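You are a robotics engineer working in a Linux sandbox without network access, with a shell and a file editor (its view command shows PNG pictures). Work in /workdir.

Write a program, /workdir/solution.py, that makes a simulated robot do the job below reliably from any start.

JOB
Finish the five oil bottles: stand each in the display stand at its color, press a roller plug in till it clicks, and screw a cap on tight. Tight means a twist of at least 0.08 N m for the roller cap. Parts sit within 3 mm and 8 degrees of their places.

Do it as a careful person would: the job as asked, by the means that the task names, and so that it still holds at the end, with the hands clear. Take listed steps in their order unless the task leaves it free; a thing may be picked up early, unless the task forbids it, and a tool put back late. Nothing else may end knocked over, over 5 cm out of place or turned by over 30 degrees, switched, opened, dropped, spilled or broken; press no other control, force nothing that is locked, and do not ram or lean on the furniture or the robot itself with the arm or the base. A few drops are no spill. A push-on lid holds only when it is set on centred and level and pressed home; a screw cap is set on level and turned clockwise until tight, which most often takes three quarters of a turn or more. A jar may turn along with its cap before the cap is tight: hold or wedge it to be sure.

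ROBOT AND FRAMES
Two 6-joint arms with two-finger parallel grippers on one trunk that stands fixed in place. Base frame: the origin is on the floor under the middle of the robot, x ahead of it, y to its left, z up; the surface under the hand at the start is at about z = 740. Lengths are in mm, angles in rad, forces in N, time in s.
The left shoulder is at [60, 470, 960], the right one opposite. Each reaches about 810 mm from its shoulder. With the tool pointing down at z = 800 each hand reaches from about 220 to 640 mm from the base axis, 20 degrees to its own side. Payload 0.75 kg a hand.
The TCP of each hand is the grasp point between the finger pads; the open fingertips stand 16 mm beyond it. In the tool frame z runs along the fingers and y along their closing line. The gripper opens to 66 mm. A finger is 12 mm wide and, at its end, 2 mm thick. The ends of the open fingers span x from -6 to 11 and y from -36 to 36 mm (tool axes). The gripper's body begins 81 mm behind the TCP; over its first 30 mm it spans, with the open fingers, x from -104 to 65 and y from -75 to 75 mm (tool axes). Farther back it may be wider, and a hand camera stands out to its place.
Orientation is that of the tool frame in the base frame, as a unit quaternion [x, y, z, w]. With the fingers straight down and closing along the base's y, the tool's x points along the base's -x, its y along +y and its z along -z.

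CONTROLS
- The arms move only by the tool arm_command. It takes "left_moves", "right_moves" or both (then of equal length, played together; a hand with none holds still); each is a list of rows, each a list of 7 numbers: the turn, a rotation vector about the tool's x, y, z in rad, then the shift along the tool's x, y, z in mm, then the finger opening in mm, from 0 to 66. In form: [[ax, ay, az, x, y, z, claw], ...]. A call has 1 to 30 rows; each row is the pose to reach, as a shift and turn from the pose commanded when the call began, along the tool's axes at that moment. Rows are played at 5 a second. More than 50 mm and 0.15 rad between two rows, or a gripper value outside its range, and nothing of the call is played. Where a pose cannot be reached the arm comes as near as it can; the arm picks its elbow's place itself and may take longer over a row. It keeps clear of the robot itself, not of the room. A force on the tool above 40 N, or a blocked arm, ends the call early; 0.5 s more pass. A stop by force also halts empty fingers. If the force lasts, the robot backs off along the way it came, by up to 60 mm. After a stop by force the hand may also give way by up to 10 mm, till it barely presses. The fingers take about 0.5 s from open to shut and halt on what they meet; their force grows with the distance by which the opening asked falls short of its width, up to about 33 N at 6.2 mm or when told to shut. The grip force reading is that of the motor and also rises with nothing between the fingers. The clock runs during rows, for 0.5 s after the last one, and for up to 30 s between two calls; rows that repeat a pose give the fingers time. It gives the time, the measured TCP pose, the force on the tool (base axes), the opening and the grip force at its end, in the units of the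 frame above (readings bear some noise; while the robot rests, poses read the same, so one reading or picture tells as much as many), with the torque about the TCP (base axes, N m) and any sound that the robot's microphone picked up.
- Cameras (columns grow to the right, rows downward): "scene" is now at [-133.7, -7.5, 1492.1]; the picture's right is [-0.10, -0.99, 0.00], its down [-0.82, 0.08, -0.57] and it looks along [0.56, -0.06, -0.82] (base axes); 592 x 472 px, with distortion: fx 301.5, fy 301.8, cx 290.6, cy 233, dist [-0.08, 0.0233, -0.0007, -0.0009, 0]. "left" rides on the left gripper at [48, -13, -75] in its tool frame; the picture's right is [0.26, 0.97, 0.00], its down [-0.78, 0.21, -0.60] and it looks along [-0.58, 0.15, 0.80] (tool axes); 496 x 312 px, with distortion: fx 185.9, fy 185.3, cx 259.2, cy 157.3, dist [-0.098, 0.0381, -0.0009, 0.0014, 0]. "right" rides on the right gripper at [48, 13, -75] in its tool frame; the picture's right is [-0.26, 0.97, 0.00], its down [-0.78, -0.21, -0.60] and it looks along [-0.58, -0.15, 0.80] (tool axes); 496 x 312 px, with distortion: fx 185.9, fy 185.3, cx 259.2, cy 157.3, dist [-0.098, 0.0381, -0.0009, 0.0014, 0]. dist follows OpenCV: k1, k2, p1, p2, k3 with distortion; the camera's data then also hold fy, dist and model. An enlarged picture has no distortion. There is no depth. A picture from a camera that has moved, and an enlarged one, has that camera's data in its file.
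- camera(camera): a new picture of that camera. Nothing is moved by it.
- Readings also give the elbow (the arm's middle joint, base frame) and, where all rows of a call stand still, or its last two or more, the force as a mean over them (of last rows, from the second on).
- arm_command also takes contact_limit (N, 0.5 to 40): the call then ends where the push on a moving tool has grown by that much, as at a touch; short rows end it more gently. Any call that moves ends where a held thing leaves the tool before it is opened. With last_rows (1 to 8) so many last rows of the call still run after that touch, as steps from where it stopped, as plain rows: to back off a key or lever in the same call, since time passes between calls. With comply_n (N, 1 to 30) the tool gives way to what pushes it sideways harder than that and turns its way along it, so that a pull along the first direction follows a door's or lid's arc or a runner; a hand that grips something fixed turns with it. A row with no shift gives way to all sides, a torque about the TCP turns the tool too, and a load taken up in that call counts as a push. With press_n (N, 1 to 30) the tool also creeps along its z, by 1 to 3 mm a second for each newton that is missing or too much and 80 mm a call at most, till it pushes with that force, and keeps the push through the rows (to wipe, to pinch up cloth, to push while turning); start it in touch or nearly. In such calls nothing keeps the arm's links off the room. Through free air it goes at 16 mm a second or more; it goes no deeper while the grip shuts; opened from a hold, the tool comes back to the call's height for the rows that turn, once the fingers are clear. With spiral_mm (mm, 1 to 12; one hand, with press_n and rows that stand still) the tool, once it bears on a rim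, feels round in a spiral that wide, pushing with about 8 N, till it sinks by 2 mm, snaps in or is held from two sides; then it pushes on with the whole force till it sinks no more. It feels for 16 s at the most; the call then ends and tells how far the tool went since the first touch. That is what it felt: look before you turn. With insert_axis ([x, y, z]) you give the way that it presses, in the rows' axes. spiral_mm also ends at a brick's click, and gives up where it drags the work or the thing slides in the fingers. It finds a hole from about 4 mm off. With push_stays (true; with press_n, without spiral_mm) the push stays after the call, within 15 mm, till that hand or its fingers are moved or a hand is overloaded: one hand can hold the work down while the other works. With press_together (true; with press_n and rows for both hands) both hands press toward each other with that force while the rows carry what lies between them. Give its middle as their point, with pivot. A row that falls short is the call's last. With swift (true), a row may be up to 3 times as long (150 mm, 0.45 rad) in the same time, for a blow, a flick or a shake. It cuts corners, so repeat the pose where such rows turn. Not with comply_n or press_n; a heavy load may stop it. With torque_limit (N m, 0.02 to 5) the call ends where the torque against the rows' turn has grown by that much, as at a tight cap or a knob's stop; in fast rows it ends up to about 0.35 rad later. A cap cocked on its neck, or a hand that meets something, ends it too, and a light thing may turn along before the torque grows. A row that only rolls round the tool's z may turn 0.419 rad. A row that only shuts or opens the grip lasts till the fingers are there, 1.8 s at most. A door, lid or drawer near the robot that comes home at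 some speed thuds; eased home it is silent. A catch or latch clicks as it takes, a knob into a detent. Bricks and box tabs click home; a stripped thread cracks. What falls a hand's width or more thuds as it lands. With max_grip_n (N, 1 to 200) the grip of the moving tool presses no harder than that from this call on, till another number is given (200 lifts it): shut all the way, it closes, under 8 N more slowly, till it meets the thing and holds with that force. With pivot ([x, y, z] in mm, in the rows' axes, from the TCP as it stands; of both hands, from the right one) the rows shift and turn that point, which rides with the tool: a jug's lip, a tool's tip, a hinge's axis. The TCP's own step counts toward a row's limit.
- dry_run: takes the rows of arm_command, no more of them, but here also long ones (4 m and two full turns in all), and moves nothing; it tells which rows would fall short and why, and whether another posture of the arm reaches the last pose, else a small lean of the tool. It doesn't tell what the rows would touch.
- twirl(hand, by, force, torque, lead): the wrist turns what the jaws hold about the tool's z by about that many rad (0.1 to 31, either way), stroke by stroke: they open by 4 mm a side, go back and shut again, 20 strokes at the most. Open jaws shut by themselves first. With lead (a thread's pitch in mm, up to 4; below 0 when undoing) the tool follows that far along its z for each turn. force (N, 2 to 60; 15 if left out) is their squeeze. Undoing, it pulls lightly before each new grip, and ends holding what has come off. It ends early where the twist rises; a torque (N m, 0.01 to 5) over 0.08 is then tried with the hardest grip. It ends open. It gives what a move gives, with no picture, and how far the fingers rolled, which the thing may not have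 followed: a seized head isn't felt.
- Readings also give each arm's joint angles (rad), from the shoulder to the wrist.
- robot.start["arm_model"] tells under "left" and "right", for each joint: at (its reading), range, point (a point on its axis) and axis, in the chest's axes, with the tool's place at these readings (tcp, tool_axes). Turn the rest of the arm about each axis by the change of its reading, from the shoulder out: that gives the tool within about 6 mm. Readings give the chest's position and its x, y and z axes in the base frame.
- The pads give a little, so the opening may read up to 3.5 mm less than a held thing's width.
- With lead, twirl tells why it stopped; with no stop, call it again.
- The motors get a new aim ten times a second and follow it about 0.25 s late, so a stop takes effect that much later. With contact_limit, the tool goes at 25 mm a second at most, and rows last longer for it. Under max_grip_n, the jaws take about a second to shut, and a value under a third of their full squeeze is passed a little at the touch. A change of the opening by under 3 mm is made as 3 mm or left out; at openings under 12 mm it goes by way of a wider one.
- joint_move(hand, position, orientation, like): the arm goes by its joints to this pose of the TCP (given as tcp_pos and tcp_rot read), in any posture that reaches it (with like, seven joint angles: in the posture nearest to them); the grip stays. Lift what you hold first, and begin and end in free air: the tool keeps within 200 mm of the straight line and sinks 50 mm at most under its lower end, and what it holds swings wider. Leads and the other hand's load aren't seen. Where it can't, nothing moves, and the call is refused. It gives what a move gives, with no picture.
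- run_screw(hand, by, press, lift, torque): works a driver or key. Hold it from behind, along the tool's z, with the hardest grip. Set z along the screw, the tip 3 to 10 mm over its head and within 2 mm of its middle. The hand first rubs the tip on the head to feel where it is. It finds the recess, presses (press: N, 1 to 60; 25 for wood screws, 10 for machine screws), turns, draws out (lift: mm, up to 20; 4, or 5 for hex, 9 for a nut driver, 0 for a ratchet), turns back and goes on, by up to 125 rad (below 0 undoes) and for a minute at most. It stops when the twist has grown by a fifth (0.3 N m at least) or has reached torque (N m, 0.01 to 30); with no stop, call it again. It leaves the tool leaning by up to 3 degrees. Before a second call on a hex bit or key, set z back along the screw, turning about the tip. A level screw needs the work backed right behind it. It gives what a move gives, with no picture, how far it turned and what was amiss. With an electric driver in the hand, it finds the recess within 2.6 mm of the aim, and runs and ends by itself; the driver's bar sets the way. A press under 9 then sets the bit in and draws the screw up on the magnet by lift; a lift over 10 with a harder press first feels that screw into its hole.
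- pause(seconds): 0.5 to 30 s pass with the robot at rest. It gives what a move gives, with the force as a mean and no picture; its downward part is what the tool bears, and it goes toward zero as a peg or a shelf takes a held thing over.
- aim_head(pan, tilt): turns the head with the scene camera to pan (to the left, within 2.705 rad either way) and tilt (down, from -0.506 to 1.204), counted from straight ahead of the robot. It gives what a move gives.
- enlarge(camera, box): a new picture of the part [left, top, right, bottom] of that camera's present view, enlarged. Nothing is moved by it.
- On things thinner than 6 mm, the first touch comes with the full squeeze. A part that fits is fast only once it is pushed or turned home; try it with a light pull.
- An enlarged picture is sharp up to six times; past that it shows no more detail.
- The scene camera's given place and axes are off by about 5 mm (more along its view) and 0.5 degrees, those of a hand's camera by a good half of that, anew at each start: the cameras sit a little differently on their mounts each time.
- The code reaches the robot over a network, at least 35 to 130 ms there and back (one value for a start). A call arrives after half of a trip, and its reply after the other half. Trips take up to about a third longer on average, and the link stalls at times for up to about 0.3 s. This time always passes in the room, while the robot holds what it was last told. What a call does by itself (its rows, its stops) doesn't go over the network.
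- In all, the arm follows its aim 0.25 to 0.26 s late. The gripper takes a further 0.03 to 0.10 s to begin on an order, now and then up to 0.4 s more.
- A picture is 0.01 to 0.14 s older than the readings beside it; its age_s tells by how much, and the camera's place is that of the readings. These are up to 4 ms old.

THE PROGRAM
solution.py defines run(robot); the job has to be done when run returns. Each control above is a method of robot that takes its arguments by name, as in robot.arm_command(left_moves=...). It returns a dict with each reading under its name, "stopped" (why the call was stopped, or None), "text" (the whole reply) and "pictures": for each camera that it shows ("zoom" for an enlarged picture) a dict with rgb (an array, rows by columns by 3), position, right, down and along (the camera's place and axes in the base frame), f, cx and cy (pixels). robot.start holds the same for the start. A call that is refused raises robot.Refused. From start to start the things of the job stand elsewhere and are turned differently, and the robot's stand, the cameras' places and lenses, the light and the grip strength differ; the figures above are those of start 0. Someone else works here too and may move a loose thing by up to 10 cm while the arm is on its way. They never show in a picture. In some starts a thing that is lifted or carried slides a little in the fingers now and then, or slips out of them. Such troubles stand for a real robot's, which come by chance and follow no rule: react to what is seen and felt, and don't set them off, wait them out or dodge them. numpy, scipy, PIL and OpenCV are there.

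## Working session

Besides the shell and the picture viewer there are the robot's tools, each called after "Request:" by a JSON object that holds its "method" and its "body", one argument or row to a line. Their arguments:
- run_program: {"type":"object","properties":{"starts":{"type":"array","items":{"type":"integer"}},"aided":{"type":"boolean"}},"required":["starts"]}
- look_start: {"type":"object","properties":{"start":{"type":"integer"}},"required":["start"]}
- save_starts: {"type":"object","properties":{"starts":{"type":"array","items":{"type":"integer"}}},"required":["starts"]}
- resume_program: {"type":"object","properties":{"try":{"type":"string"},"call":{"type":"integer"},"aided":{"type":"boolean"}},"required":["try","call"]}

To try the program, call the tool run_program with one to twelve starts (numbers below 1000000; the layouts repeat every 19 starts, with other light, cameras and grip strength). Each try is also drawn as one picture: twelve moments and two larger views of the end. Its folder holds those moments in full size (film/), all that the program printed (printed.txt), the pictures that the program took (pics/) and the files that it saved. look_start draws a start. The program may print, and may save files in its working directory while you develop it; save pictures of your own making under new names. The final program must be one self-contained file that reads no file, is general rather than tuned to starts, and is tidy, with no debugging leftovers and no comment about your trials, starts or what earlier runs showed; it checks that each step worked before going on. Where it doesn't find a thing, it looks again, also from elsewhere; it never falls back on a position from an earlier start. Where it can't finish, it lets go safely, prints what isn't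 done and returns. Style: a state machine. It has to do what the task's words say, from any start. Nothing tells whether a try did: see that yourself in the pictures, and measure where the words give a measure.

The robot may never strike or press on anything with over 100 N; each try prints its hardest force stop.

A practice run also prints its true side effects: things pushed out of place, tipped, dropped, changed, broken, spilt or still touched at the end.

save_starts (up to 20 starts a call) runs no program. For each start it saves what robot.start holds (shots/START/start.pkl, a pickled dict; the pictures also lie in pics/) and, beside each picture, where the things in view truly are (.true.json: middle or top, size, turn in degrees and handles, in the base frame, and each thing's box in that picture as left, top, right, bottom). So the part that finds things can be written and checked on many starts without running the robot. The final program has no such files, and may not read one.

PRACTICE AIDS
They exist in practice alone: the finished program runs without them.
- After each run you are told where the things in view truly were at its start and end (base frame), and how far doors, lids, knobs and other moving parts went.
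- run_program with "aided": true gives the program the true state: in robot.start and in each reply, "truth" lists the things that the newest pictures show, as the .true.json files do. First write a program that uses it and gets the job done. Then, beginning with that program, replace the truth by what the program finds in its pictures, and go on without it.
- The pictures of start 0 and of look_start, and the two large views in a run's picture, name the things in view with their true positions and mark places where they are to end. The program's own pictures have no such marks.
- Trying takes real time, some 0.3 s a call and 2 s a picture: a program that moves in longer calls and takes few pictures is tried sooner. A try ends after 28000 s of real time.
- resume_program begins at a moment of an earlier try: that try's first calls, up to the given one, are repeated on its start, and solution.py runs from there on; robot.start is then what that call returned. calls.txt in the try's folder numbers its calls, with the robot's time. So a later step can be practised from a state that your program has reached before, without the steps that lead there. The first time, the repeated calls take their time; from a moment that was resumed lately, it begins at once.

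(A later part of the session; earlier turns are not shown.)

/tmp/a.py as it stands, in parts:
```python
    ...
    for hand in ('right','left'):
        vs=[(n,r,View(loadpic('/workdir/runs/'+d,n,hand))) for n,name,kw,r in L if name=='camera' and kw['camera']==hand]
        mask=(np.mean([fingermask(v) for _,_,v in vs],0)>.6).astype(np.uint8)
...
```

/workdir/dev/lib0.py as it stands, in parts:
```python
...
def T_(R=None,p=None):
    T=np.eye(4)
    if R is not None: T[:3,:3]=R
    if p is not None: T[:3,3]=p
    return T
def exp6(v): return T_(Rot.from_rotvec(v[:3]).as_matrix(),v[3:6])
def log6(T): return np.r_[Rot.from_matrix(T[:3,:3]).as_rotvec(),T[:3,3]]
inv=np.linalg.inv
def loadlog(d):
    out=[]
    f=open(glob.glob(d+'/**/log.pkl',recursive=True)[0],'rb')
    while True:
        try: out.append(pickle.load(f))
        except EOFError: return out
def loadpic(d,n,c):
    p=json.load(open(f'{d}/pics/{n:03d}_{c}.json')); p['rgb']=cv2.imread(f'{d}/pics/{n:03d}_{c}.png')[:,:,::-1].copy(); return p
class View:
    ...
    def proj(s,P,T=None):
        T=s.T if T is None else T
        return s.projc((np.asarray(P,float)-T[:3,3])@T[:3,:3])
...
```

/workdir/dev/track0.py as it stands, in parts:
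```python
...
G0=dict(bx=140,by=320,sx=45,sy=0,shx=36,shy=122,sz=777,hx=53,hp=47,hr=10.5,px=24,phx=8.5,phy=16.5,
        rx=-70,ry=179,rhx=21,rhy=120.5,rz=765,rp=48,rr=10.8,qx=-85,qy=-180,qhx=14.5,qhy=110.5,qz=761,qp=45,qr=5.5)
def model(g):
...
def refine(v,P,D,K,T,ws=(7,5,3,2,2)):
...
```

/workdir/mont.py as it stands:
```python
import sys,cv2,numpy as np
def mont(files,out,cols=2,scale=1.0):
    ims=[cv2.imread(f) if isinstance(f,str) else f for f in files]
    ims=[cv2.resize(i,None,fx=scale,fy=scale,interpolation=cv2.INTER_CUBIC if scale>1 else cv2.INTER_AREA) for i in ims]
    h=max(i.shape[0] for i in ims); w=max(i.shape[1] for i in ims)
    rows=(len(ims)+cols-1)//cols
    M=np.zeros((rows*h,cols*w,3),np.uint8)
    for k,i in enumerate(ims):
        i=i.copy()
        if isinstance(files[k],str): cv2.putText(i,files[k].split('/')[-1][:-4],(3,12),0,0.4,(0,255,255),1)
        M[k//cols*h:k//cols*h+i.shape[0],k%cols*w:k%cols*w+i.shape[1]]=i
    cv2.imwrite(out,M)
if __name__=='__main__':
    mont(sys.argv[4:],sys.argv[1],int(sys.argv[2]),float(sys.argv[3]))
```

```bash
cd /workdir; df -h . | tail -1; free -g | head -2; python3 - <<'E'
s=open('dev/lib0.py').read()
s=s.replace("""def loadpic(d,n,c):
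    p=json.load(open(f'{d}/pics/{n:03d}_{c}.json')); p['rgb']=cv2.imread(f'{d}/pics/{n:03d}_{c}.png')[:,:,::-1].copy(); return p""",
"""import functools
@functools.lru_cache(None)
def picmap(d):
    fs=sorted((f for f in glob.glob(d+'/pics/*.png') if not os.path.basename(f).startswith('000_')),key=lambda f:int(os.path.basename(f).split('_')[0]))
    ns=[n for n,name,kw,r in loadlog(d) if n>0 and r.get('pictures')]
    return dict(zip(ns,fs))
def loadpic(d,n,c=None):
    f=picmap(d)[n]
    p=json.load(open(f[:-4]+'.json')); p['rgb']=cv2.imread(f)[:,:,::-1].copy(); return p""")
open('dev/lib0.py','w').write(s)
E
time python3 /tmp/a.py
```

```text
/dev/vda        252G  1.4G   80G   2% /
               total        used        free      shared  buff/cache   available
Mem:               3           0           3           0           0           3Traceback (most recent call last):
  File "/tmp/a.py", line 15, in <module>
    Tt=T_(Rot.from_quat(r[hand+'_tcp_rot']).as_matrix(),r[hand+'_tcp_pos'])
                        ~^^^^^^^^^^^^^^^^^
KeyError: 'right_tcp_rot'

real	0m1.241s
user	0m1.191s
sys	0m0.216s
```

View /tmp/m.png

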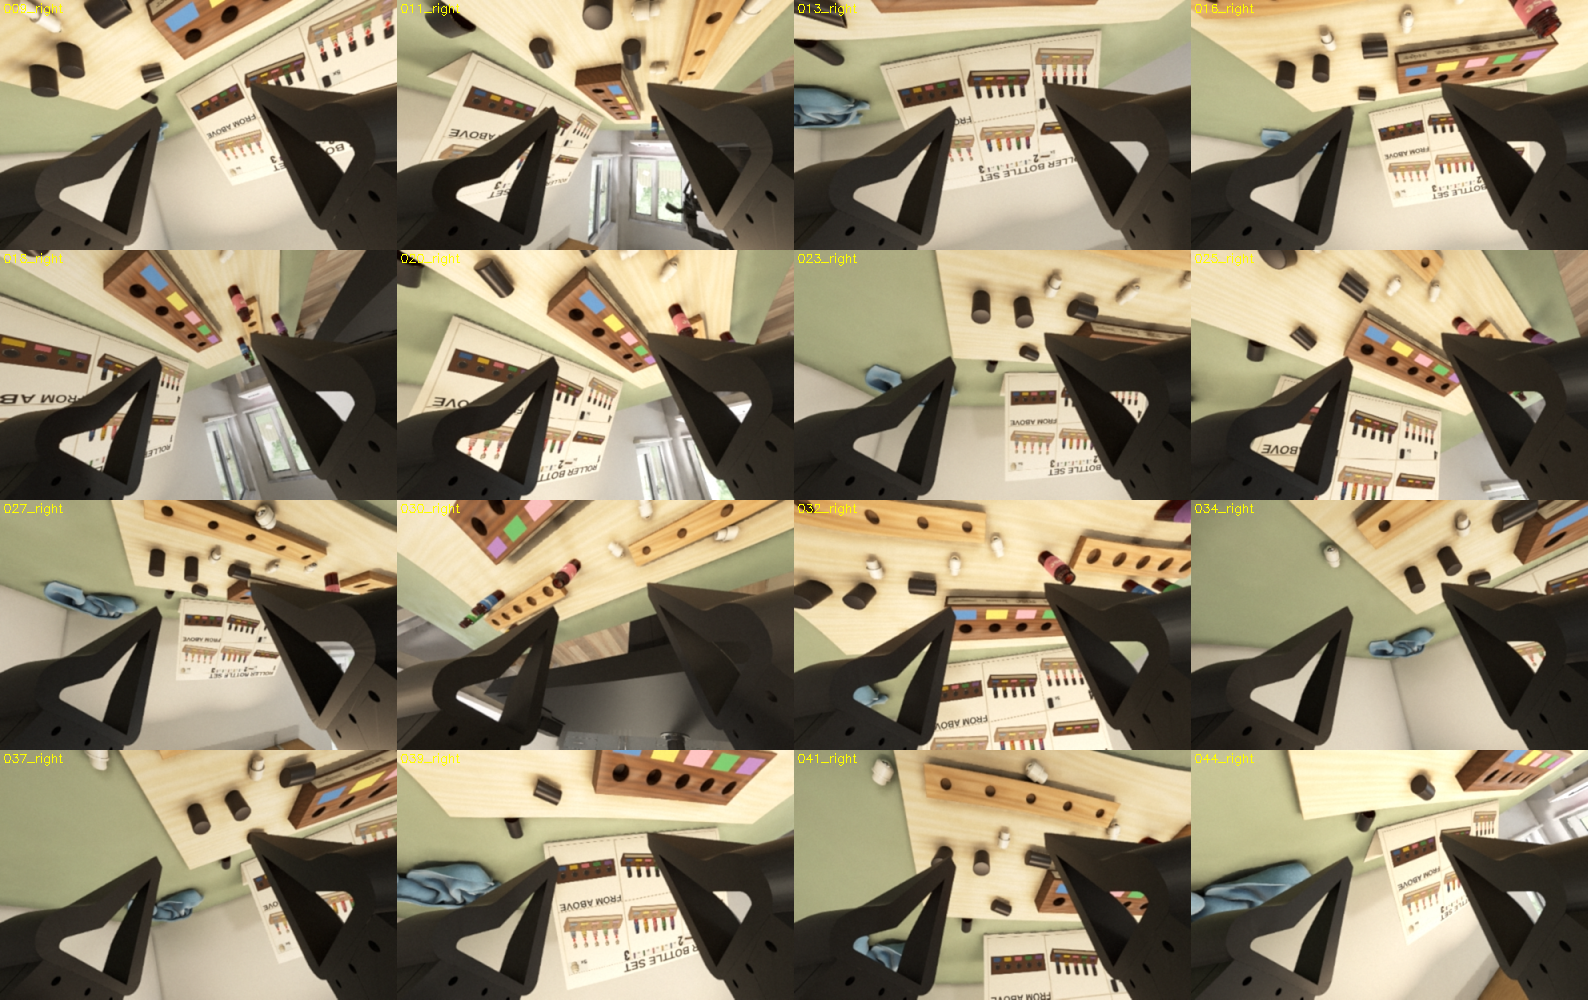

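```bash
cd /workdir; sed -i "s/vs=\[(n,r,View/vs=[(n,L[n-1][3],View/" /tmp/a.py; cp /tmp/a.py dev/a_loc.py; time python3 /tmp/a.py
```

```text
8 right 146 168 [2.1 0.  1.4] [-0.5  0.5 -2.4] [ 3.8 -6.5  1.7] [ 1.   0.4  0.   1.8 -1.   0.7  1.9]
10 right 335 439 [1.8 0.3 1.4] [ 0.1 -0.4 -2.3] [10.3 -8.4  1.2] [ 0.4  0.3  0.   2.2 -1.8 -0.6  0.8]
12 right 126 126 [2.2 1.1 1.5] [-0.8  0.9 -2.6] [ 2.4 -4.2  2.2] [ 1.   0.5  0.   1.5 -0.9  0.6  1.2]
14 right 293 368 [1.8 0.5 1.5] [-0.6  0.4 -2.2] [ 3.3 -5.9  1.1] [ 1.   0.2  0.   2.  -0.8  0.6  1.5]
16 right 352 502 [-1.7 -0.6  1.3] [ 1.1  1.9 -0.1] [-1.1 -2.5  4.4] [ 0.6  0.3  0.   1.8  0.7  0.8 -1.2]
18 right 321 424 [-1.6  0.5  1.5] [ 0.5  2.2 -0.6] [-1.8 -3.3  2.1] [ 0.7  0.3  0.   1.8  0.3  0.6 -0.7]
20 right 80 144 [0.6 1.2 1.6] [-0.2  1.1 -1.8] [-0.7 -5.  -0. ] [ 0.6  0.1  0.   2.3 -0.5  0.3  0.6]
22 right 328 423 [-1.4  1.1  1.1] [ 0.1  2.  -0.7] [-1.7 -2.7  4. ] [ 0.7  0.5  0.   1.5  0.1  1.1 -0.2]
24 right 162 353 [-0.9  1.4  1.5] [ 0.8  1.9 -0.7] [-1.2  1.  -1.3] [ 1.  -0.   0.   2.6  1.2 -0.5 -1. ]
26 right 319 365 [-0.9 -2.1  1. ] [-0.3  2.4 -0.6] [ 0.9 -7.1  3.2] [ 0.9  0.5  0.   1.4  0.1  1.1 -2.1]
28 right 331 424 [-0.3  1.7  1.2] [-0.3  1.9 -0.9] [-0.4 -2.8  2.9] [0.9 0.5 0.  1.6 0.  0.9 0.5]
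30 right 116 151 [ 1.8 -0.6  1.5] [-0.8 -0.1 -2.4] [ 4.  -6.   2.4] [ 0.8  0.   0.   2.5 -1.1  0.5  2. ]
32 right 172 215 [1.3 0.5 1.6] [-0.4  0.8 -1.9] [ 2.4 -5.4 -0.7] [ 0.6  0.   0.   2.4 -0.6  0.1  1.1]
34 right 263 302 [-0.1  1.3  1.5] [ 0.1  1.6 -1.1] [-1.1 -2.5  1. ] [ 0.6  0.4  0.   1.6 -0.   0.6  0.2]
36 right 201 257 [-0.7  1.4  1.2] [ 0.   1.7 -1.1] [-0.5 -0.3  4.1] [0.6 0.3 0.  1.9 0.1 0.9 0.1]
38 right 249 315 [2.3 0.  1.7] [-0.5  0.5 -2.7] [  5.6 -12.4   2.4] [ 0.2  0.4  0.   2.2 -1.3 -0.6  1. ]
40 right 401 552 [-1.9 -0.1  1.7] [ 1.   2.2 -0.7] [-2.5 -0.5  4.6] [ 0.4 -0.1  0.   2.4  0.6  0.5 -1.3]
42 right 122 168 [-0.3  1.4  1.5] [ 0.5  1.7 -1.1] [-0.9 -1.4  1. ] [0.4 0.3 0.  2.  0.1 0.4 0.2]
44 right 133 201 [1.9 0.5 1.5] [-0.6 -0.3 -2.4] [ 4.8 -5.7  2.6] [ 1.1  0.1  0.   2.4 -1.2  0.6  1.6]
46 right 146 191 [1.6 0.6 1.4] [-0.2  0.  -2.2] [ 4.1 -8.1  1.3] [ 0.9  0.4  0.   1.9 -1.2  0.6  1.5]
48 right 458 572 [-1.9 -0.2  1.2] [-0.1  2.  -0.9] [-2.5 -5.2  2.5] [ 0.8  0.3  0.   1.8  0.   0.9 -1. ]
50 right 262 301 [0.6 1.4 1.5] [-0.4  1.4 -1.5] [ 0.  -4.   0.2] [ 0.8  0.5  0.   1.5 -0.3  0.7  0.6]
52 right 251 318 [-1.2  0.5  1.6] [ 1.5  1.3 -0.3] [0.  0.7 0.2] [ 0.7  0.4  0.   2.1  1.2 -0.1 -1. ]
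54 right 247 369 [-1.3  0.4  1.6] [ 0.8  1.9 -0.4] [-1.  -1.5  0.3] [ 0.6  0.4  0.   1.8  0.7  0.2 -1. ]
56 right 255 338 [-1.5  0.5  1.6] [ 1.   1.8 -0.9] [-1.2  0.2  3.2] [ 0.4  0.2  0.   2.2  0.5  0.5 -0.7]
58 right 327 420 [-0.2  1.7  1.4] [-0.5  1.8 -1. ] [ 0.2 -2.   3.1] [0.9 0.2 0.  1.9 0.1 0.8 0.4]
61 left 323 366 [-2.2  3.2  5.1] [ 3.9 -3.  -4.2] [-0.7 -3.5 -3.2] [ 0.7  0.7  0.   1.   0.2  1.2 -0.7]
63 left 431 482 [1.1 3.1 6.7] [ 4.2 -1.4 -5.9] [ 0.9 -1.9  0.2] [ 0.4  0.1  0.   2.   0.1  0.8 -1.6]
65 left 139 154 [ 1.4 -3.2  6.1] [ 4.  -2.4 -5.2] [ 3.  -4.5  3.8] [ 0.7  0.5  0.   1.4 -0.2  1.   2. ]
67 left 32 32 [ 3.8 -4.7  6.6] [ 2.6 -3.4 -7.9] [ 0.9 -4.9  1.9] [ 0.7  0.3  0.   2.  -1.3  0.7  1.7]
69 left 231 254 [-0.6 -1.   7.5] [ 4.2 -3.2 -5.5] [ -3.2 -11.1   2.4] [ 0.8  0.4  0.   1.7 -0.5  0.4  0.9]
71 left 235 274 [-3.2  0.5  6.5] [ 3.9 -1.6 -5.9] [ 2.8 -2.4  2. ] [ 0.6  0.1  0.   2.  -0.   0.9  0. ]
73 left 471 494 [-2.3  3.7  3.9] [ 3.2 -2.8 -3.9] [ 2.2 -2.9  0.7] [ 0.9  0.7  0.   0.9 -0.   1.5 -0.8]
75 left 260 367 [-0.6  2.4  7.2] [ 4.1 -2.3 -5.9] [-5.2 -7.2 -4.1] [ 0.5  0.4  0.   1.8  0.6  0.6 -0.8]
77 left 480 552 [-0.1  3.2  6.4] [ 3.9 -2.3 -5.6] [-2.9 -3.1 -3.1] [ 0.5  0.2  0.   1.9  0.5  0.8 -1.2]
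79 left 325 366 [-2.9 -1.9  6. ] [ 2.8 -2.7 -5.7] [ 3.9 -2.   1.1] [ 0.9  0.3  0.   1.7 -0.   1.1  0.7]
81 left 55 102 [ 3.5  2.2 10.8] [  5.6  -0.1 -10.1] [-3.3 -6.9 -1.6] [ 0.8  0.3  0.   1.9 -1.2  0.4  1.8]
83 left 354 419 [-1.7 -0.9  7. ] [ 2.8 -3.7 -5.6] [-0.4 -6.5  1. ] [ 1.1  0.3  0.   1.8 -0.2  0.7  0.6]
85 left 313 354 [-1.7  1.1  7. ] [ 3.9 -3.1 -5.4] [-1.9 -5.3  0.1] [ 0.8  0.3  0.   1.7  0.   0.7 -0.3]
87 left 412 468 [-1.6 -1.   7.2] [ 3.3 -2.9 -6. ] [ 1.5 -8.   3. ] [ 1.   0.1  0.   2.2 -0.4  0.6  0.5]
real	0m21.722s
user	0m19.572s
sys	0m2.171s
```

```bash
cd /workdir; cat > dev/kin0.py <<'E'
from lib0 import *
def rz(a): c,s=np.cos(a),np.sin(a); return np.array([[c,-s,0],[s,c,0],[0,0,1]])
def ry(a): c,s=np.cos(a),np.sin(a); return np.array([[c,0,s],[0,1,0],[-s,0,c]])
def fk(q,sg,full=False):
    # sg=+1 right, -1 left
    S=np.array([60,-470*sg,960.]); R1=rz(sg*q[0]); R2=R1@ry(q[1]); E=S+R2@[60,0,300]
    R3=R2@ry(q[2]); W=E+R3[:,2]*300; R4=R3@rz(sg*q[3]); R5=R4@ry(q[4]); R6=R5@rz(sg*q[5])
    T=T_(R6,W+R6[:,2]*199.8)
    if full: return T,np.array([S,S,E,W,W,W]),np.array([R1[:,2]*sg,R1[:,1],R1[:,1],R3[:,2]*sg,R4[:,1],R5[:,2]*sg])
    return T
def qof(r,h): return np.delete(r[h+'_joint angles'],2)
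def Tof(r,h): return T_(Rot.from_quat(r[h+'_tcp_rot']).as_matrix(),r[h+'_tcp_pos'])
E
cat > /tmp/b.py <<'E'
import sys; sys.path.insert(0,'/workdir/dev')
from track0 import *
from kin0 import *
np.set_printoptions(precision=2,suppress=True,linewidth=200)
res=pickle.load(open('/tmp/loc.pkl','rb'))
for d in ('004_start1','004_start20','004_start3'):
  for h,sg in (('right',1),('left',-1)):
    ks=[k for k in res if k[:2]==(d,h)]
    e=np.array([log6(inv(fk(qof(res[k]['r'],h),sg))@Tof(res[k]['r'],h)) for k in ks]); e[:,:3]*=57.3
    m=np.array([log6(inv(Tof(res[k]['r'],h))@res[k]['T0']) for k in ks]); m[:,:3]*=57.3
    print(d,h,e.mean(0),e.std(0),m.mean(0),m.std(0))
# bundle
names=list(G0); g=dict(G0)
for it in range(3):
    P0,D,K=model(g); dP=[]
    for nme in names:
        g2=dict(g); g2[nme]+=.1; dP.append(model(g2)[0]-P0)
    H=np.diag([1e4 if n in('bx','by','rp','qp') else .3 for n in names]); b=H@np.array([g[n]-G0[n] for n in names])
    tot=0
    for k,x in res.items():
        v=View(loadpic('/workdir/runs/'+k[0],k[2])); v.mask=x['mask']; P=P0+x['B']
        T,inl,tt,e,C=refine(v,P,D,K,x['T'],(2,2)); x.update(T=T,inl=inl,C=C); tot+=inl
        if inl<250: continue
        idx,e,n,r=e
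        f=lambda T,P:((v.proj(P[idx],T)-e)*n).sum(1)
        Jc=np.stack([(f(T@exp6(np.eye(6)[j]*h),P)-r)/h for j,h in enumerate([1e-4]*3+[.01]*3)],1)
        Jg=np.stack([(f(T,P+p)-r)/.1 for p in dP],1); w=1/(1+(r/.35)**2)**2
        A=Jc.T@(Jc*w[:,None]); Bm=Jg.T@(Jc*w[:,None]); X=Bm@inv(A)
        H=H+Jg.T@(Jg*w[:,None])-X@Bm.T; b=b+Jg.T@(w*r)-X@(Jc.T@(w*r))
    dl=-np.linalg.solve(H,b)*1.3
    for n_,x_ in zip(names,dl): g[n_]+=x_
    print(tot,{k:round(float(v),2) for k,v in g.items()})
pickle.dump(res,open('/tmp/loc2.pkl','wb'))
E
time python3 /tmp/b.py
```

```text
004_start1 right [-0.01 -0.06  0.05  0.07 -0.04 -0.29] [0.06 0.07 0.06 0.39 0.42 0.29] [-25.7  -33.38 100.67  47.83  12.45 -74.35] [0.07 0.1  0.06 0.44 0.34 0.29]
004_start1 left [-0.03 -0.04 -0.05  0.12  0.19 -0.37] [0.06 0.04 0.04 0.34 0.43 0.36] [-31.23 -24.02  72.36  48.81 -12.75 -74.59] [0.1  0.09 0.08 0.41 0.52 0.23]
004_start20 right [ 0.01 -0.06  0.07  0.13  0.03 -0.33] [0.07 0.07 0.06 0.32 0.41 0.24] [-25.71 -33.25 100.73  48.89  12.9  -75.1 ] [0.08 0.07 0.07 0.48 0.41 0.28]
004_start20 left [ 0.01 -0.05 -0.07  0.1  -0.03 -0.29] [0.04 0.05 0.05 0.34 0.35 0.26] [-31.17 -23.95  72.35  48.02 -12.76 -74.18] [0.07 0.06 0.1  0.32 0.36 0.19]
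004_start3 right [-0.   -0.05  0.06  0.11  0.09 -0.35] [0.06 0.07 0.07 0.28 0.42 0.24] [-25.69 -33.37 100.79  48.15  13.53 -74.63] [0.1  0.13 0.09 0.51 0.42 0.31]
004_start3 left [-0.01 -0.05 -0.05  0.13 -0.03 -0.36] [0.06 0.07 0.08 0.31 0.35 0.28] [-31.09 -24.02  72.51  48.47 -13.11 -74.38] [0.11 0.05 0.14 0.58 0.34 0.28]
29467 {'bx': 140.0, 'by': 320.0, 'sx': 44.83, 'sy': 0.05, 'shx': 36.06, 'shy': 122.15, 'sz': 776.82, 'hx': 52.7, 'hp': 47.04, 'hr': 10.33, 'px': 23.77, 'phx': 8.7, 'phy': 16.51, 'rx': -70.23, 'ry': 179.23, 'rhx': 21.08, 'rhy': 120.76, 'rz': 764.35, 'rp': 48.0, 'rr': 10.64, 'qx': -85.28, 'qy': -180.16, 'qhx': 14.87, 'qhy': 110.69, 'qz': 760.34, 'qp': 45.0, 'qr': 5.44}
30499 {'bx': 140.0, 'by': 320.0, 'sx': 44.77, 'sy': 0.05, 'shx': 36.12, 'shy': 122.23, 'sz': 776.7, 'hx': 52.62, 'hp': 47.05, 'hr': 10.25, 'px': 23.73, 'phx': 8.77, 'phy': 16.51, 'rx': -70.32, 'ry': 179.29, 'rhx': 21.11, 'rhy': 121.03, 'rz': 764.03, 'rp': 48.0, 'rr': 10.58, 'qx': -85.37, 'qy': -180.24, 'qhx': 15.05, 'qhy': 110.75, 'qz': 760.08, 'qp': 45.0, 'qr': 5.4}
30806 {'bx': 140.0, 'by': 320.0, 'sx': 44.76, 'sy': 0.03, 'shx': 36.14, 'shy': 122.27, 'sz': 776.64, 'hx': 52.62, 'hp': 47.04, 'hr': 10.2, 'px': 23.74, 'phx': 8.8, 'phy': 16.5, 'rx': -70.34, 'ry': 179.31, 'rhx': 21.12, 'rhy': 121.3, 'rz': 763.91, 'rp': 48.0, 'rr': 10.57, 'qx': -85.38, 'qy': -180.28, 'qhx': 15.14, 'qhy': 110.79, 'qz': 759.98, 'qp': 45.0, 'qr': 5.39}
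real	0m4.452s
user	0m4.586s
sys	0m0.068s
```

```bash
cd /workdir; cp /tmp/b.py dev/b_bundle.py; cat > /tmp/c.py <<'E'
import sys; sys.path.insert(0,'/workdir/dev')
from track0 import *
from kin0 import *
from scipy.optimize import least_squares
np.set_printoptions(precision=2,suppress=True,linewidth=200)
res=pickle.load(open('/tmp/loc2.pkl','rb'))
def grav(q,sg):
    T,pt,ax=fk(q,sg,True)
    ms=[(1,.9,(pt[1]+pt[2])/2+(pt[2]-pt[1])*.2),(2,.7,(pt[2]+pt[3])/2),(5,.9,pt[3]+T[:3,2]*90)]
    return np.array([sum(np.cross(c-pt[j],[0,0,-9.81*m])@ax[j] for l,m,c in ms if l>=j) for j in range(6)])/1000
for d in ('004_start1','004_start20','004_start3'):
  for h,sg in (('right',1),('left',-1)):
    X=[res[k] for k in res if k[:2]==(d,h) and res[k]['inl']>200]
    M=exp6(np.mean([log6(inv(Tof(x['r'],h))@x['T0']) for x in X],0))
    for x in X:
        x['q']=qof(x['r'],h); x['g']=grav(x['q'],sg); x['F']=inv(fk(x['q'],sg))@x['T0']
        x['L']=np.linalg.cholesky(inv(x['C']+np.diag([.0007**2]*3+[.15**2]*3))).T
    for mode in (0,1,2):
        def err(p):
            return [log6(inv(x['T'])@fk(x['q']+p[:6]+(mode>0)*p[12:18]*x['g']+(mode>1)*p[18:24]*np.tanh(x['g']/.05),sg)@x['F']@exp6(p[6:12])) for x in X]
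        def f(p): return np.r_[np.concatenate([x['L']@e for x,e in zip(X,err(p))]),p[:6]/.1,p[6:9]/.006,p[9:12]/3,p[12:]/.03]
        s=least_squares(f,np.zeros(24),loss='soft_l1'); p=s.x; e=np.array(err(p)); e[:,:3]*=57.3
        print(d,h,len(X),mode,round(s.cost),'res',np.median(abs(e),0)*1.5)
        if mode: print('    off',p[:6]*57.3,'mount',p[6:9]*57.3,p[9:12],'comp',p[13:17]*57.3,p[19:23]*57.3)
E
time python3 /tmp/c.py
```

```text
004_start1 right 17 0 79 res [0.12 0.08 0.12 0.79 0.81 0.58]
004_start1 right 17 1 69 res [0.14 0.08 0.13 0.63 0.4  0.5 ]
    off [-0.7   0.76 -0.98  1.17  1.77 -0.13] mount [-0.22  0.11  0.07] [ 2.1   1.06 -2.81] comp [-0.06  0.12 -0.2  -0.3 ] [0. 0. 0. 0.]
004_start1 right 17 2 63 res [0.12 0.09 0.15 0.6  0.31 0.5 ]
    off [-0.7   0.64 -0.82  1.2   0.9  -0.16] mount [-0.22  0.09  0.07] [ 2.06  1.03 -2.75] comp [-0.05  0.09 -0.63 -0.47] [ 0.06 -0.07  0.09  0.92]
004_start1 left 11 0 54 res [0.13 0.09 0.15 0.45 1.29 0.75]
004_start1 left 11 1 47 res [0.16 0.08 0.11 0.75 0.91 0.67]
    off [ 1.61  0.7  -0.19 -4.43  0.15 -2.03] mount [0.26 0.01 0.12] [-0.95  2.14 -0.05] comp [-0.03 -0.08 -0.2   0.05] [0. 0. 0. 0.]
004_start1 left 11 2 46 res [0.13 0.09 0.12 0.76 0.87 0.69]
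    off [ 1.62  0.64 -0.1  -4.44  0.16 -2.02] mount [0.26 0.01 0.12] [-0.93  2.11 -0.03] comp [-0.03 -0.1  -0.13  0.16] [ 0.06 -0.01 -0.01 -0.05]
004_start20 right 18 0 105 res [0.08 0.15 0.13 1.12 0.98 0.59]
004_start20 right 18 1 91 res [0.13 0.14 0.11 0.76 0.61 0.44]
    off [-0.79  0.85 -1.01  1.12  1.75 -0.44] mount [-0.15  0.06  0.07] [0.5  0.24 0.84] comp [-0.06  0.07 -0.37 -0.4 ] [0. 0. 0. 0.]
004_start20 right 18 2 83 res [0.17 0.13 0.1  0.78 0.6  0.55]
    off [-0.8   0.66 -0.78  1.15  1.29 -0.45] mount [-0.12  0.06  0.05] [0.55 0.08 0.98] comp [-0.04  0.03 -1.28 -0.46] [ 0.06 -0.07  0.17  0.48]
004_start20 left 11 0 40 res [0.16 0.08 0.15 0.48 1.18 0.51]
004_start20 left 11 1 37 res [0.21 0.07 0.15 0.56 1.05 0.48]
    off [ 1.56  0.25  0.48 -4.43  0.07 -2.2 ] mount [ 0.17 -0.05  0.02] [-1.97  2.13  2.17] comp [ 0.01 -0.21 -0.24  0.19] [0. 0. 0. 0.]
004_start20 left 11 2 36 res [0.18 0.09 0.14 0.56 0.92 0.52]
    off [ 1.58  0.22  0.61 -4.46  0.11 -2.16] mount [ 0.16 -0.06  0.02] [-1.9   2.14  2.21] comp [ 0.01 -0.26 -0.27  0.47] [ 0.02  0.05  0.01 -0.11]
004_start3 right 10 0 98 res [0.36 0.25 0.22 0.55 1.65 0.74]
004_start3 right 10 1 85 res [0.36 0.2  0.16 0.31 2.16 1.05]
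    off [ 0.34 -1.01  0.6   0.58 -2.83  0.91] mount [-0.38 -0.21 -0.1 ] [-0.05 -0.35  1.18] comp [0.01 0.19 0.4  0.2 ] [0. 0. 0. 0.]
004_start3 right 10 2 79 res [0.37 0.12 0.11 0.28 2.33 0.95]
    off [ 0.31 -1.02  0.6   0.52 -4.92  0.86] mount [-0.36 -0.2  -0.09] [ 0.03 -0.56  1.41] comp [ 0.02  0.19  1.17 -0.12] [-0.09  0.05 -0.26  2.15]
004_start3 left 9 0 77 res [0.33 0.18 0.17 1.55 1.3  1.24]
004_start3 left 9 1 61 res [0.26 0.2  0.18 1.57 1.11 0.68]
    off [-1.39  0.86 -1.68  2.08  2.44  3.44] mount [ 0.28 -0.11 -0.16] [ 3.2  -0.12 -1.29] comp [-0.06  0.3  -1.38 -0.51] [0. 0. 0. 0.]
004_start3 left 9 2 59 res [0.24 0.16 0.2  1.45 1.05 0.56]
    off [-1.37  0.72 -1.39  2.07  2.47  3.46] mount [ 0.27 -0.12 -0.18] [ 3.36 -0.31 -0.94] comp [-0.06  0.26 -0.33 -0.14] [ 0.06 -0.12 -0.16 -0.12]
real	0m12.411s
user	0m12.316s
sys	0m0.140s
```

```bash
cd /workdir; cp /tmp/c.py dev/c_err.py; cat >> dev/kin0.py <<'E'
def ikn(T,sg,q):
    q=np.array(q,float)
    for i in range(20):
        F,pt,ax=fk(q,sg,True); e=np.r_[log6(T@inv(F))[:3],T[:3,3]-F[:3,3]]
        J=np.c_[ax,np.cross(ax,F[:3,3]-pt)].T; q+=np.linalg.solve(J,e)
    return q
def grav(q,sg):
    T,pt,ax=fk(q,sg,True)
    ms=[(1,.9,(pt[1]+pt[2])/2+(pt[2]-pt[1])*.2),(2,.7,(pt[2]+pt[3])/2),(5,.9,pt[3]+T[:3,2]*90)]
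    return np.array([sum(np.cross(c-pt[j],[0,0,-9.81*m])@ax[j] for l,m,c in ms if l>=j) for j in range(6)])/1000
E
cat > /tmp/d.py <<'E'
import sys; sys.path.insert(0,'/workdir/dev')
from kin0 import *
np.set_printoptions(precision=1,suppress=True,linewidth=200)
for d in ('004_start1','004_start20','004_start3'):
  L=loadlog('/workdir/runs/'+d)
  for h,sg in (('right',1),('left',-1)):
    rows=[]; qp=qof(L[0][3],h)
    for n,name,kw,r in L:
        if name=='joint_move' and kw['hand']==h and 'text' in r:
            Tc=T_(Rot.from_quat(kw['orientation']).as_matrix(),kw['position'])
        elif name=='arm_command' and h+'_moves' in kw: Tc=Tc@exp6(kw[h+'_moves'][-1])
        else: continue
        q=ikn(Tof(r,h),sg,qof(r,h)); qc=ikn(Tc,sg,q)
        F,pt,ax=fk(q,sg,True); tau=ax@r[h+'_ft_torque']+np.cross(ax,F[:3,3]-pt)@r[h+'_wrist_force']/1000
        if name=='joint_move' and abs(q[4])>.3: rows.append((qc-q,np.sign(q-qp),grav(q,sg),tau))
        elif d=='004_start1': print((qc-q)*1000,(q-qp)*1000,tau)
        qp=q
    e,s,g,tau=map(np.array,zip(*rows)); print(d,h,end=' ')
    for j in range(6):
        A=np.c_[s[:,j],g[:,j]*(1<=j<=4)]; c=np.linalg.lstsq(A,e[:,j]*1000,rcond=None)[0]; print(c,round(np.std(A@c-e[:,j]*1000),1),'K',round(-(tau[:,j]@e[:,j])/(e[:,j]@e[:,j])),end=' | ')
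    print()
E
python3 /tmp/d.py
```

```text
[ -2.8  -1.2 -15.6   7.7  -1.3  -8.3] [-275.7    3.1  -44.1  471.9 -324.5 -955.3] [ 0.1  0.3  3.2  0.1  1.3 -0. ]
[ -0.5 -39.    3.5  28.6  -9.5 -26.4] [ -131.8  -118.7   548.4  1500.9  -766.7 -1571.3] [-0.5  2.6 -1.3 -0.1 -0.  -0. ]
[ -3.  -21.1 -21.5 -21.9  11.2  12.9] [ -45.4   -3.  -238.  -528.2  324.1  -30.7] [ 1.3  1.9  3.3 -0.   1.2  0.1]
[  3.   -4.8 -12.7  -0.5  -2.5   5.2] [ 1.3  1.8 -2.6  0.4 -2.   1.1] [-0.2  1.3  4.7 -0.1  2.8 -0. ]
[  2.8  -5.2 -11.6  -0.5  -3.2   5. ] [ 0.2  0.5 -1.1  0.   0.6  0.2] [-0.2  0.7  3.7 -0.1  2.3 -0. ]
[  2.7 -10.3  -3.5  -0.6  -6.1   4.9] [ 3.   0.4 -0.6  0.1  0.2  3. ] [ 0.2 -0.3  0.5  0.1  0.7 -0. ]
[  1.9 -14.1   2.8  -1.   -5.9   4.3] [ 3.7 -0.9  1.   0.4 -2.9  3.5] [-0.1 -1.2 -2.3 -0.  -0.9 -0. ]
[  3.3 -18.7   5.2  -2.4  -5.3   6.3] [ 1.5 -0.1  5.   1.4 -3.3  0.9] [-0.2 -1.3 -2.7 -0.1 -1.2 -0. ]
[  3.  -23.7   1.1  -0.1  -3.    5. ] [ 3.3  0.3 11.5 -2.3 -4.9  4.2] [-0.3 -1.3 -3.5 -0.2 -1.7 -0. ]
[  3.1 -28.7   2.6   0.5  -5.1   4.9] [ 2.8  0.4  5.7 -0.6 -0.5  3. ] [-0.1 -0.9 -3.6 -0.1 -1.9 -0. ]
[  3.8 -32.8   3.7  -1.   -3.7   6.3] [ 2.3 -0.6  6.1  1.5 -4.   1.6] [-0.1 -0.6 -3.1 -0.1 -1.8 -0. ]
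[  0.4 -27.9  -4.   -1.   -0.9   2.8] [ 0.5 -0.3  0.4  0.  -0.2  0.5] [-0.   0.5 -0.9 -0.  -0.9 -0. ]
[ -1.9 -21.3 -13.9  -1.3   5.2   0.6] [-0.6 -2.   2.7  0.3 -3.6 -0.8] [0.3 1.5 1.8 0.2 0.4 0. ]
[ -2.2 -17.7 -15.5  -1.3   3.2  -1.7] [-2.6  1.  -5.7 -0.1  4.7 -0.6] [-0.2  2.   3.6  0.   1.4  0.1]
[ -3.7 -13.7 -12.7  -0.2   0.8  -3.6] [ -1.5   0.7 -10.1  -1.1   5.   -1. ] [0.2 1.8 4.  0.1 1.9 0. ]
[ -3.5  -8.7 -13.1  -0.7   1.8  -3.2] [-3.1 -0.3 -7.   0.6  1.7 -3.3] [0.2 1.4 4.3 0.1 2.2 0. ]
[ -3.1  -3.8 -14.1   0.3   2.4  -3.3] [-3.3 -0.2 -6.4 -1.1  2.2 -2.8] [0.5 1.4 4.5 0.2 2.4 0. ]
[-2.1 -4.  -9.8 -1.  -3.3 -1.7] [-1.   2.9 -1.3  1.3 -0.1 -1.6] [0.6 0.6 2.8 0.2 1.8 0. ]
[-1.9 -4.  -7.3 -1.3 -3.1 -1.3] [-0.3  2.7  0.5  0.3 -6.  -0.4] [ 0.2 -0.7  1.1  0.1  1.2  0.1]
[-1.4 -3.2 -4.5 -0.3 -2.3 -1.3] [-0.4  1.9  0.2 -1.  -6.5 -0. ] [-0.2 -1.2  0.3 -0.   0.9  0.1]
[-2.1 -3.1 -0.6  1.  -4.7 -2.5] [ 0.6  2.7 -0.9 -1.4 -3.3  1.2] [ 0.1 -1.8 -1.1  0.   0.2 -0. ]
[-1.9 -6.  -4.1  1.   1.6 -2.3] [-0.2  0.1  0.6 -0.  -0.7 -0.2] [ 0.2 -0.   1.   0.1  0.6  0.1]
[-0.7 -8.7 -7.2 -1.7  4.3 -0. ] [-1.1 -0.   0.1  2.7  3.1 -2.3] [ 0.  -0.3 -0.1  0.  -0.1  0. ]
[ -1.  -12.4  -8.6  -0.6   1.   -0.7] [ 0.3  1.1 -1.6 -1.1  9.   0.7] [0.1 1.  2.2 0.  0.9 0. ]
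[ -0.7 -14.6 -11.   -1.6   1.3   0. ] [-0.3 -0.5 -0.6  1.   5.5 -0.7] [ 0.1  1.6  3.   0.   1.2 -0. ]
[ -1.1 -16.3 -15.    0.4   2.9  -1.3] [ 0.4 -1.   0.9 -2.   4.1  1.3] [0.  1.7 3.3 0.  1.4 0. ]
[ -1.3 -20.3 -14.1   0.8   3.2  -1.6] [ 0.2  1.4 -4.  -0.3  5.4  0.3] [0.1 1.9 3.4 0.  1.4 0. ]
004_start1 right [3.2 0. ] 2.2 K 34 | [17.3 -3.1] 2.1 K 17 | [ 9.1 -1.6] 2.3 K 287 | [  4.1 -17.1] 4.7 K 4 | [  4.4 -10.4] 3.5 K 76 | [6.4 0. ] 5.5 K 0 | 
004_start1 left [3.6 0. ] 1.5 K 48 | [17.9 -3.4] 9.8 K 27 | [ 9.5 -1.8] 2.9 K 244 | [  4.2 -10.6] 4.2 K -15 | [ 5.6 -2.6] 3.0 K -12 | [4.1 0. ] 5.3 K -2 | 
004_start20 right [2.6 0. ] 1.5 K 48 | [17.6 -3. ] 2.1 K 22 | [ 9.8 -1.8] 1.9 K 254 | [  3.  -13.4] 5.2 K 8 | [ 4.1 -3.9] 3.0 K -9 | [4.9 0. ] 5.6 K 0 | 
004_start20 left [3.5 0. ] 1.9 K 71 | [17.  -3.4] 10.3 K 27 | [ 8.8 -1.7] 2.7 K 287 | [ 4. -8.] 4.6 K -19 | [ 3.9 -7.9] 3.3 K -44 | [3.3 0. ] 4.7 K -2 | 
004_start3 right [2.9 0. ] 2.0 K 12 | [17.6 -3.3] 7.7 K 23 | [ 9.6 -1.8] 2.2 K 265 | [  3.2 -19. ] 6.3 K -3 | [ 5.4 -3.8] 3.5 K 38 | [5.3 0. ] 7.3 K -1 | 
004_start3 left [2.9 0. ] 2.1 K 109 | [16.5 -3.4] 9.1 K 23 | [ 9.8 -1.6] 2.2 K 270 | [ 5.2 -7.7] 3.6 K -8 | [6.9 1. ] 2.9 K -38 | [5.5 0. ] 3.3 K 0 | 
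```

```bash
cd /workdir; cat > /tmp/d.py <<'E'
import sys; sys.path.insert(0,'/workdir/dev')
from kin0 import *
from scipy.optimize import least_squares
np.set_printoptions(precision=2,suppress=True,linewidth=200)
for d in ('004_start1','004_start20','004_start3'):
  L=loadlog('/workdir/runs/'+d)
  for h,sg in (('right',1),):
    rows=[]; qp=qof(L[0][3],h)
    for n,name,kw,r in L:
        if name=='joint_move' and kw['hand']==h and 'text' in r:
            Tc=T_(Rot.from_quat(kw['orientation']).as_matrix(),kw['position'])
        elif name=='arm_command' and h+'_moves' in kw: Tc=Tc@exp6(kw[h+'_moves'][-1])
        else: continue
        q=ikn(Tof(r,h),sg,qof(r,h)); qc=ikn(Tc,sg,q)
        F,pt,ax=fk(q,sg,True); JT=np.c_[np.cross(ax,F[:3,3]-pt)/1000,ax]
        if abs(q[4])>.3: rows.append((qc-q,JT,grav(q,sg),np.r_[r[h+'_wrist_force'],r[h+'_ft_torque']]))
    e,JT,g,W=map(np.array,zip(*rows))
    def pred(p):
        tau=-(p[:6]*e+p[6:12]*g); S=np.diag([1,1,1,p[13],p[13],p[13]]); A=JT@S
        return np.array([S@np.linalg.solve(a.T@a+np.eye(6)*p[12]**2,a.T@t) for a,t in zip(A,tau)])
    s=least_squares(lambda p:((pred(p)-W)/[.6,.6,.6,.07,.07,.03]).ravel(),[100,200,200,30,30,10]+[.3]*6+[.02,1],loss='soft_l1')
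    print(s.x,(pred(s.x)-W).std(0),W.std(0))
E
python3 /tmp/d.py
```

```text
[-14.53  32.33 176.19  -0.42  37.13   1.71   0.3    0.03  -0.     1.25  -0.51   0.3    0.     0.  ] [4.38 3.88 1.91 0.11 0.16 0.1 ] [7.47 6.42 2.77 0.14 0.17 0.08]
[-10.06  17.47 143.19  -3.83  23.77   3.58   0.3    0.01  -0.08   0.74  -1.55   0.3   -0.     0.  ] [4.8  4.28 2.21 0.1  0.17 0.09] [7.3  6.4  2.76 0.12 0.17 0.07]
[-23.31  30.72 160.78  -1.42  40.67  -0.92   0.3    0.04  -0.02   0.57  -1.64   0.3   -0.    -0.  ] [4.52 3.85 2.08 0.11 0.2  0.09] [7.58 6.41 3.08 0.15 0.21 0.08]
```

```bash
cd /workdir; python3 - <<'E'
s=open('/tmp/d.py').read()
s=s.replace("np.cross(ax,F[:3,3]-pt)/1000","np.cross(ax,pt[3]-pt)/1000")
s=s[:s.index("    def pred")]+"""    tau=np.einsum('nij,nj->ni',JT,W)
    for j in range(6):
        A=np.c_[e[:,j],g[:,j]*(1<=j<=4)]; c=np.linalg.lstsq(A,-tau[:,j],rcond=None)[0]; print(c,round(np.std(A@c+tau[:,j]),2),round(tau[:,j].std(),2),end='|')
    print()
"""
open('/tmp/d.py','w').write(s)
E
python3 /tmp/d.py
```

```text
[45.52  0.  ] 0.2 0.25|[100.08   0.25] 0.3 1.43|[177.31   0.24] 0.37 1.51|[3.64 0.07] 0.04 0.04|[38.77  0.26] 0.13 0.23|[0.9 0. ] 0.04 0.04|
[45.94  0.  ] 0.21 0.25|[100.97   0.24] 0.26 1.43|[159.11   0.23] 0.38 1.44|[3.53 0.03] 0.04 0.04|[39.57  0.02] 0.12 0.22|[0.98 0.  ] 0.03 0.03|
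[57.4  0. ] 0.22 0.28|[102.6    0.26] 0.31 1.57|[158.17   0.17] 0.38 1.43|[5.73 0.03] 0.05 0.05|[35.97  0.01] 0.14 0.26|[-0.76  0.  ] 0.04 0.04|
```

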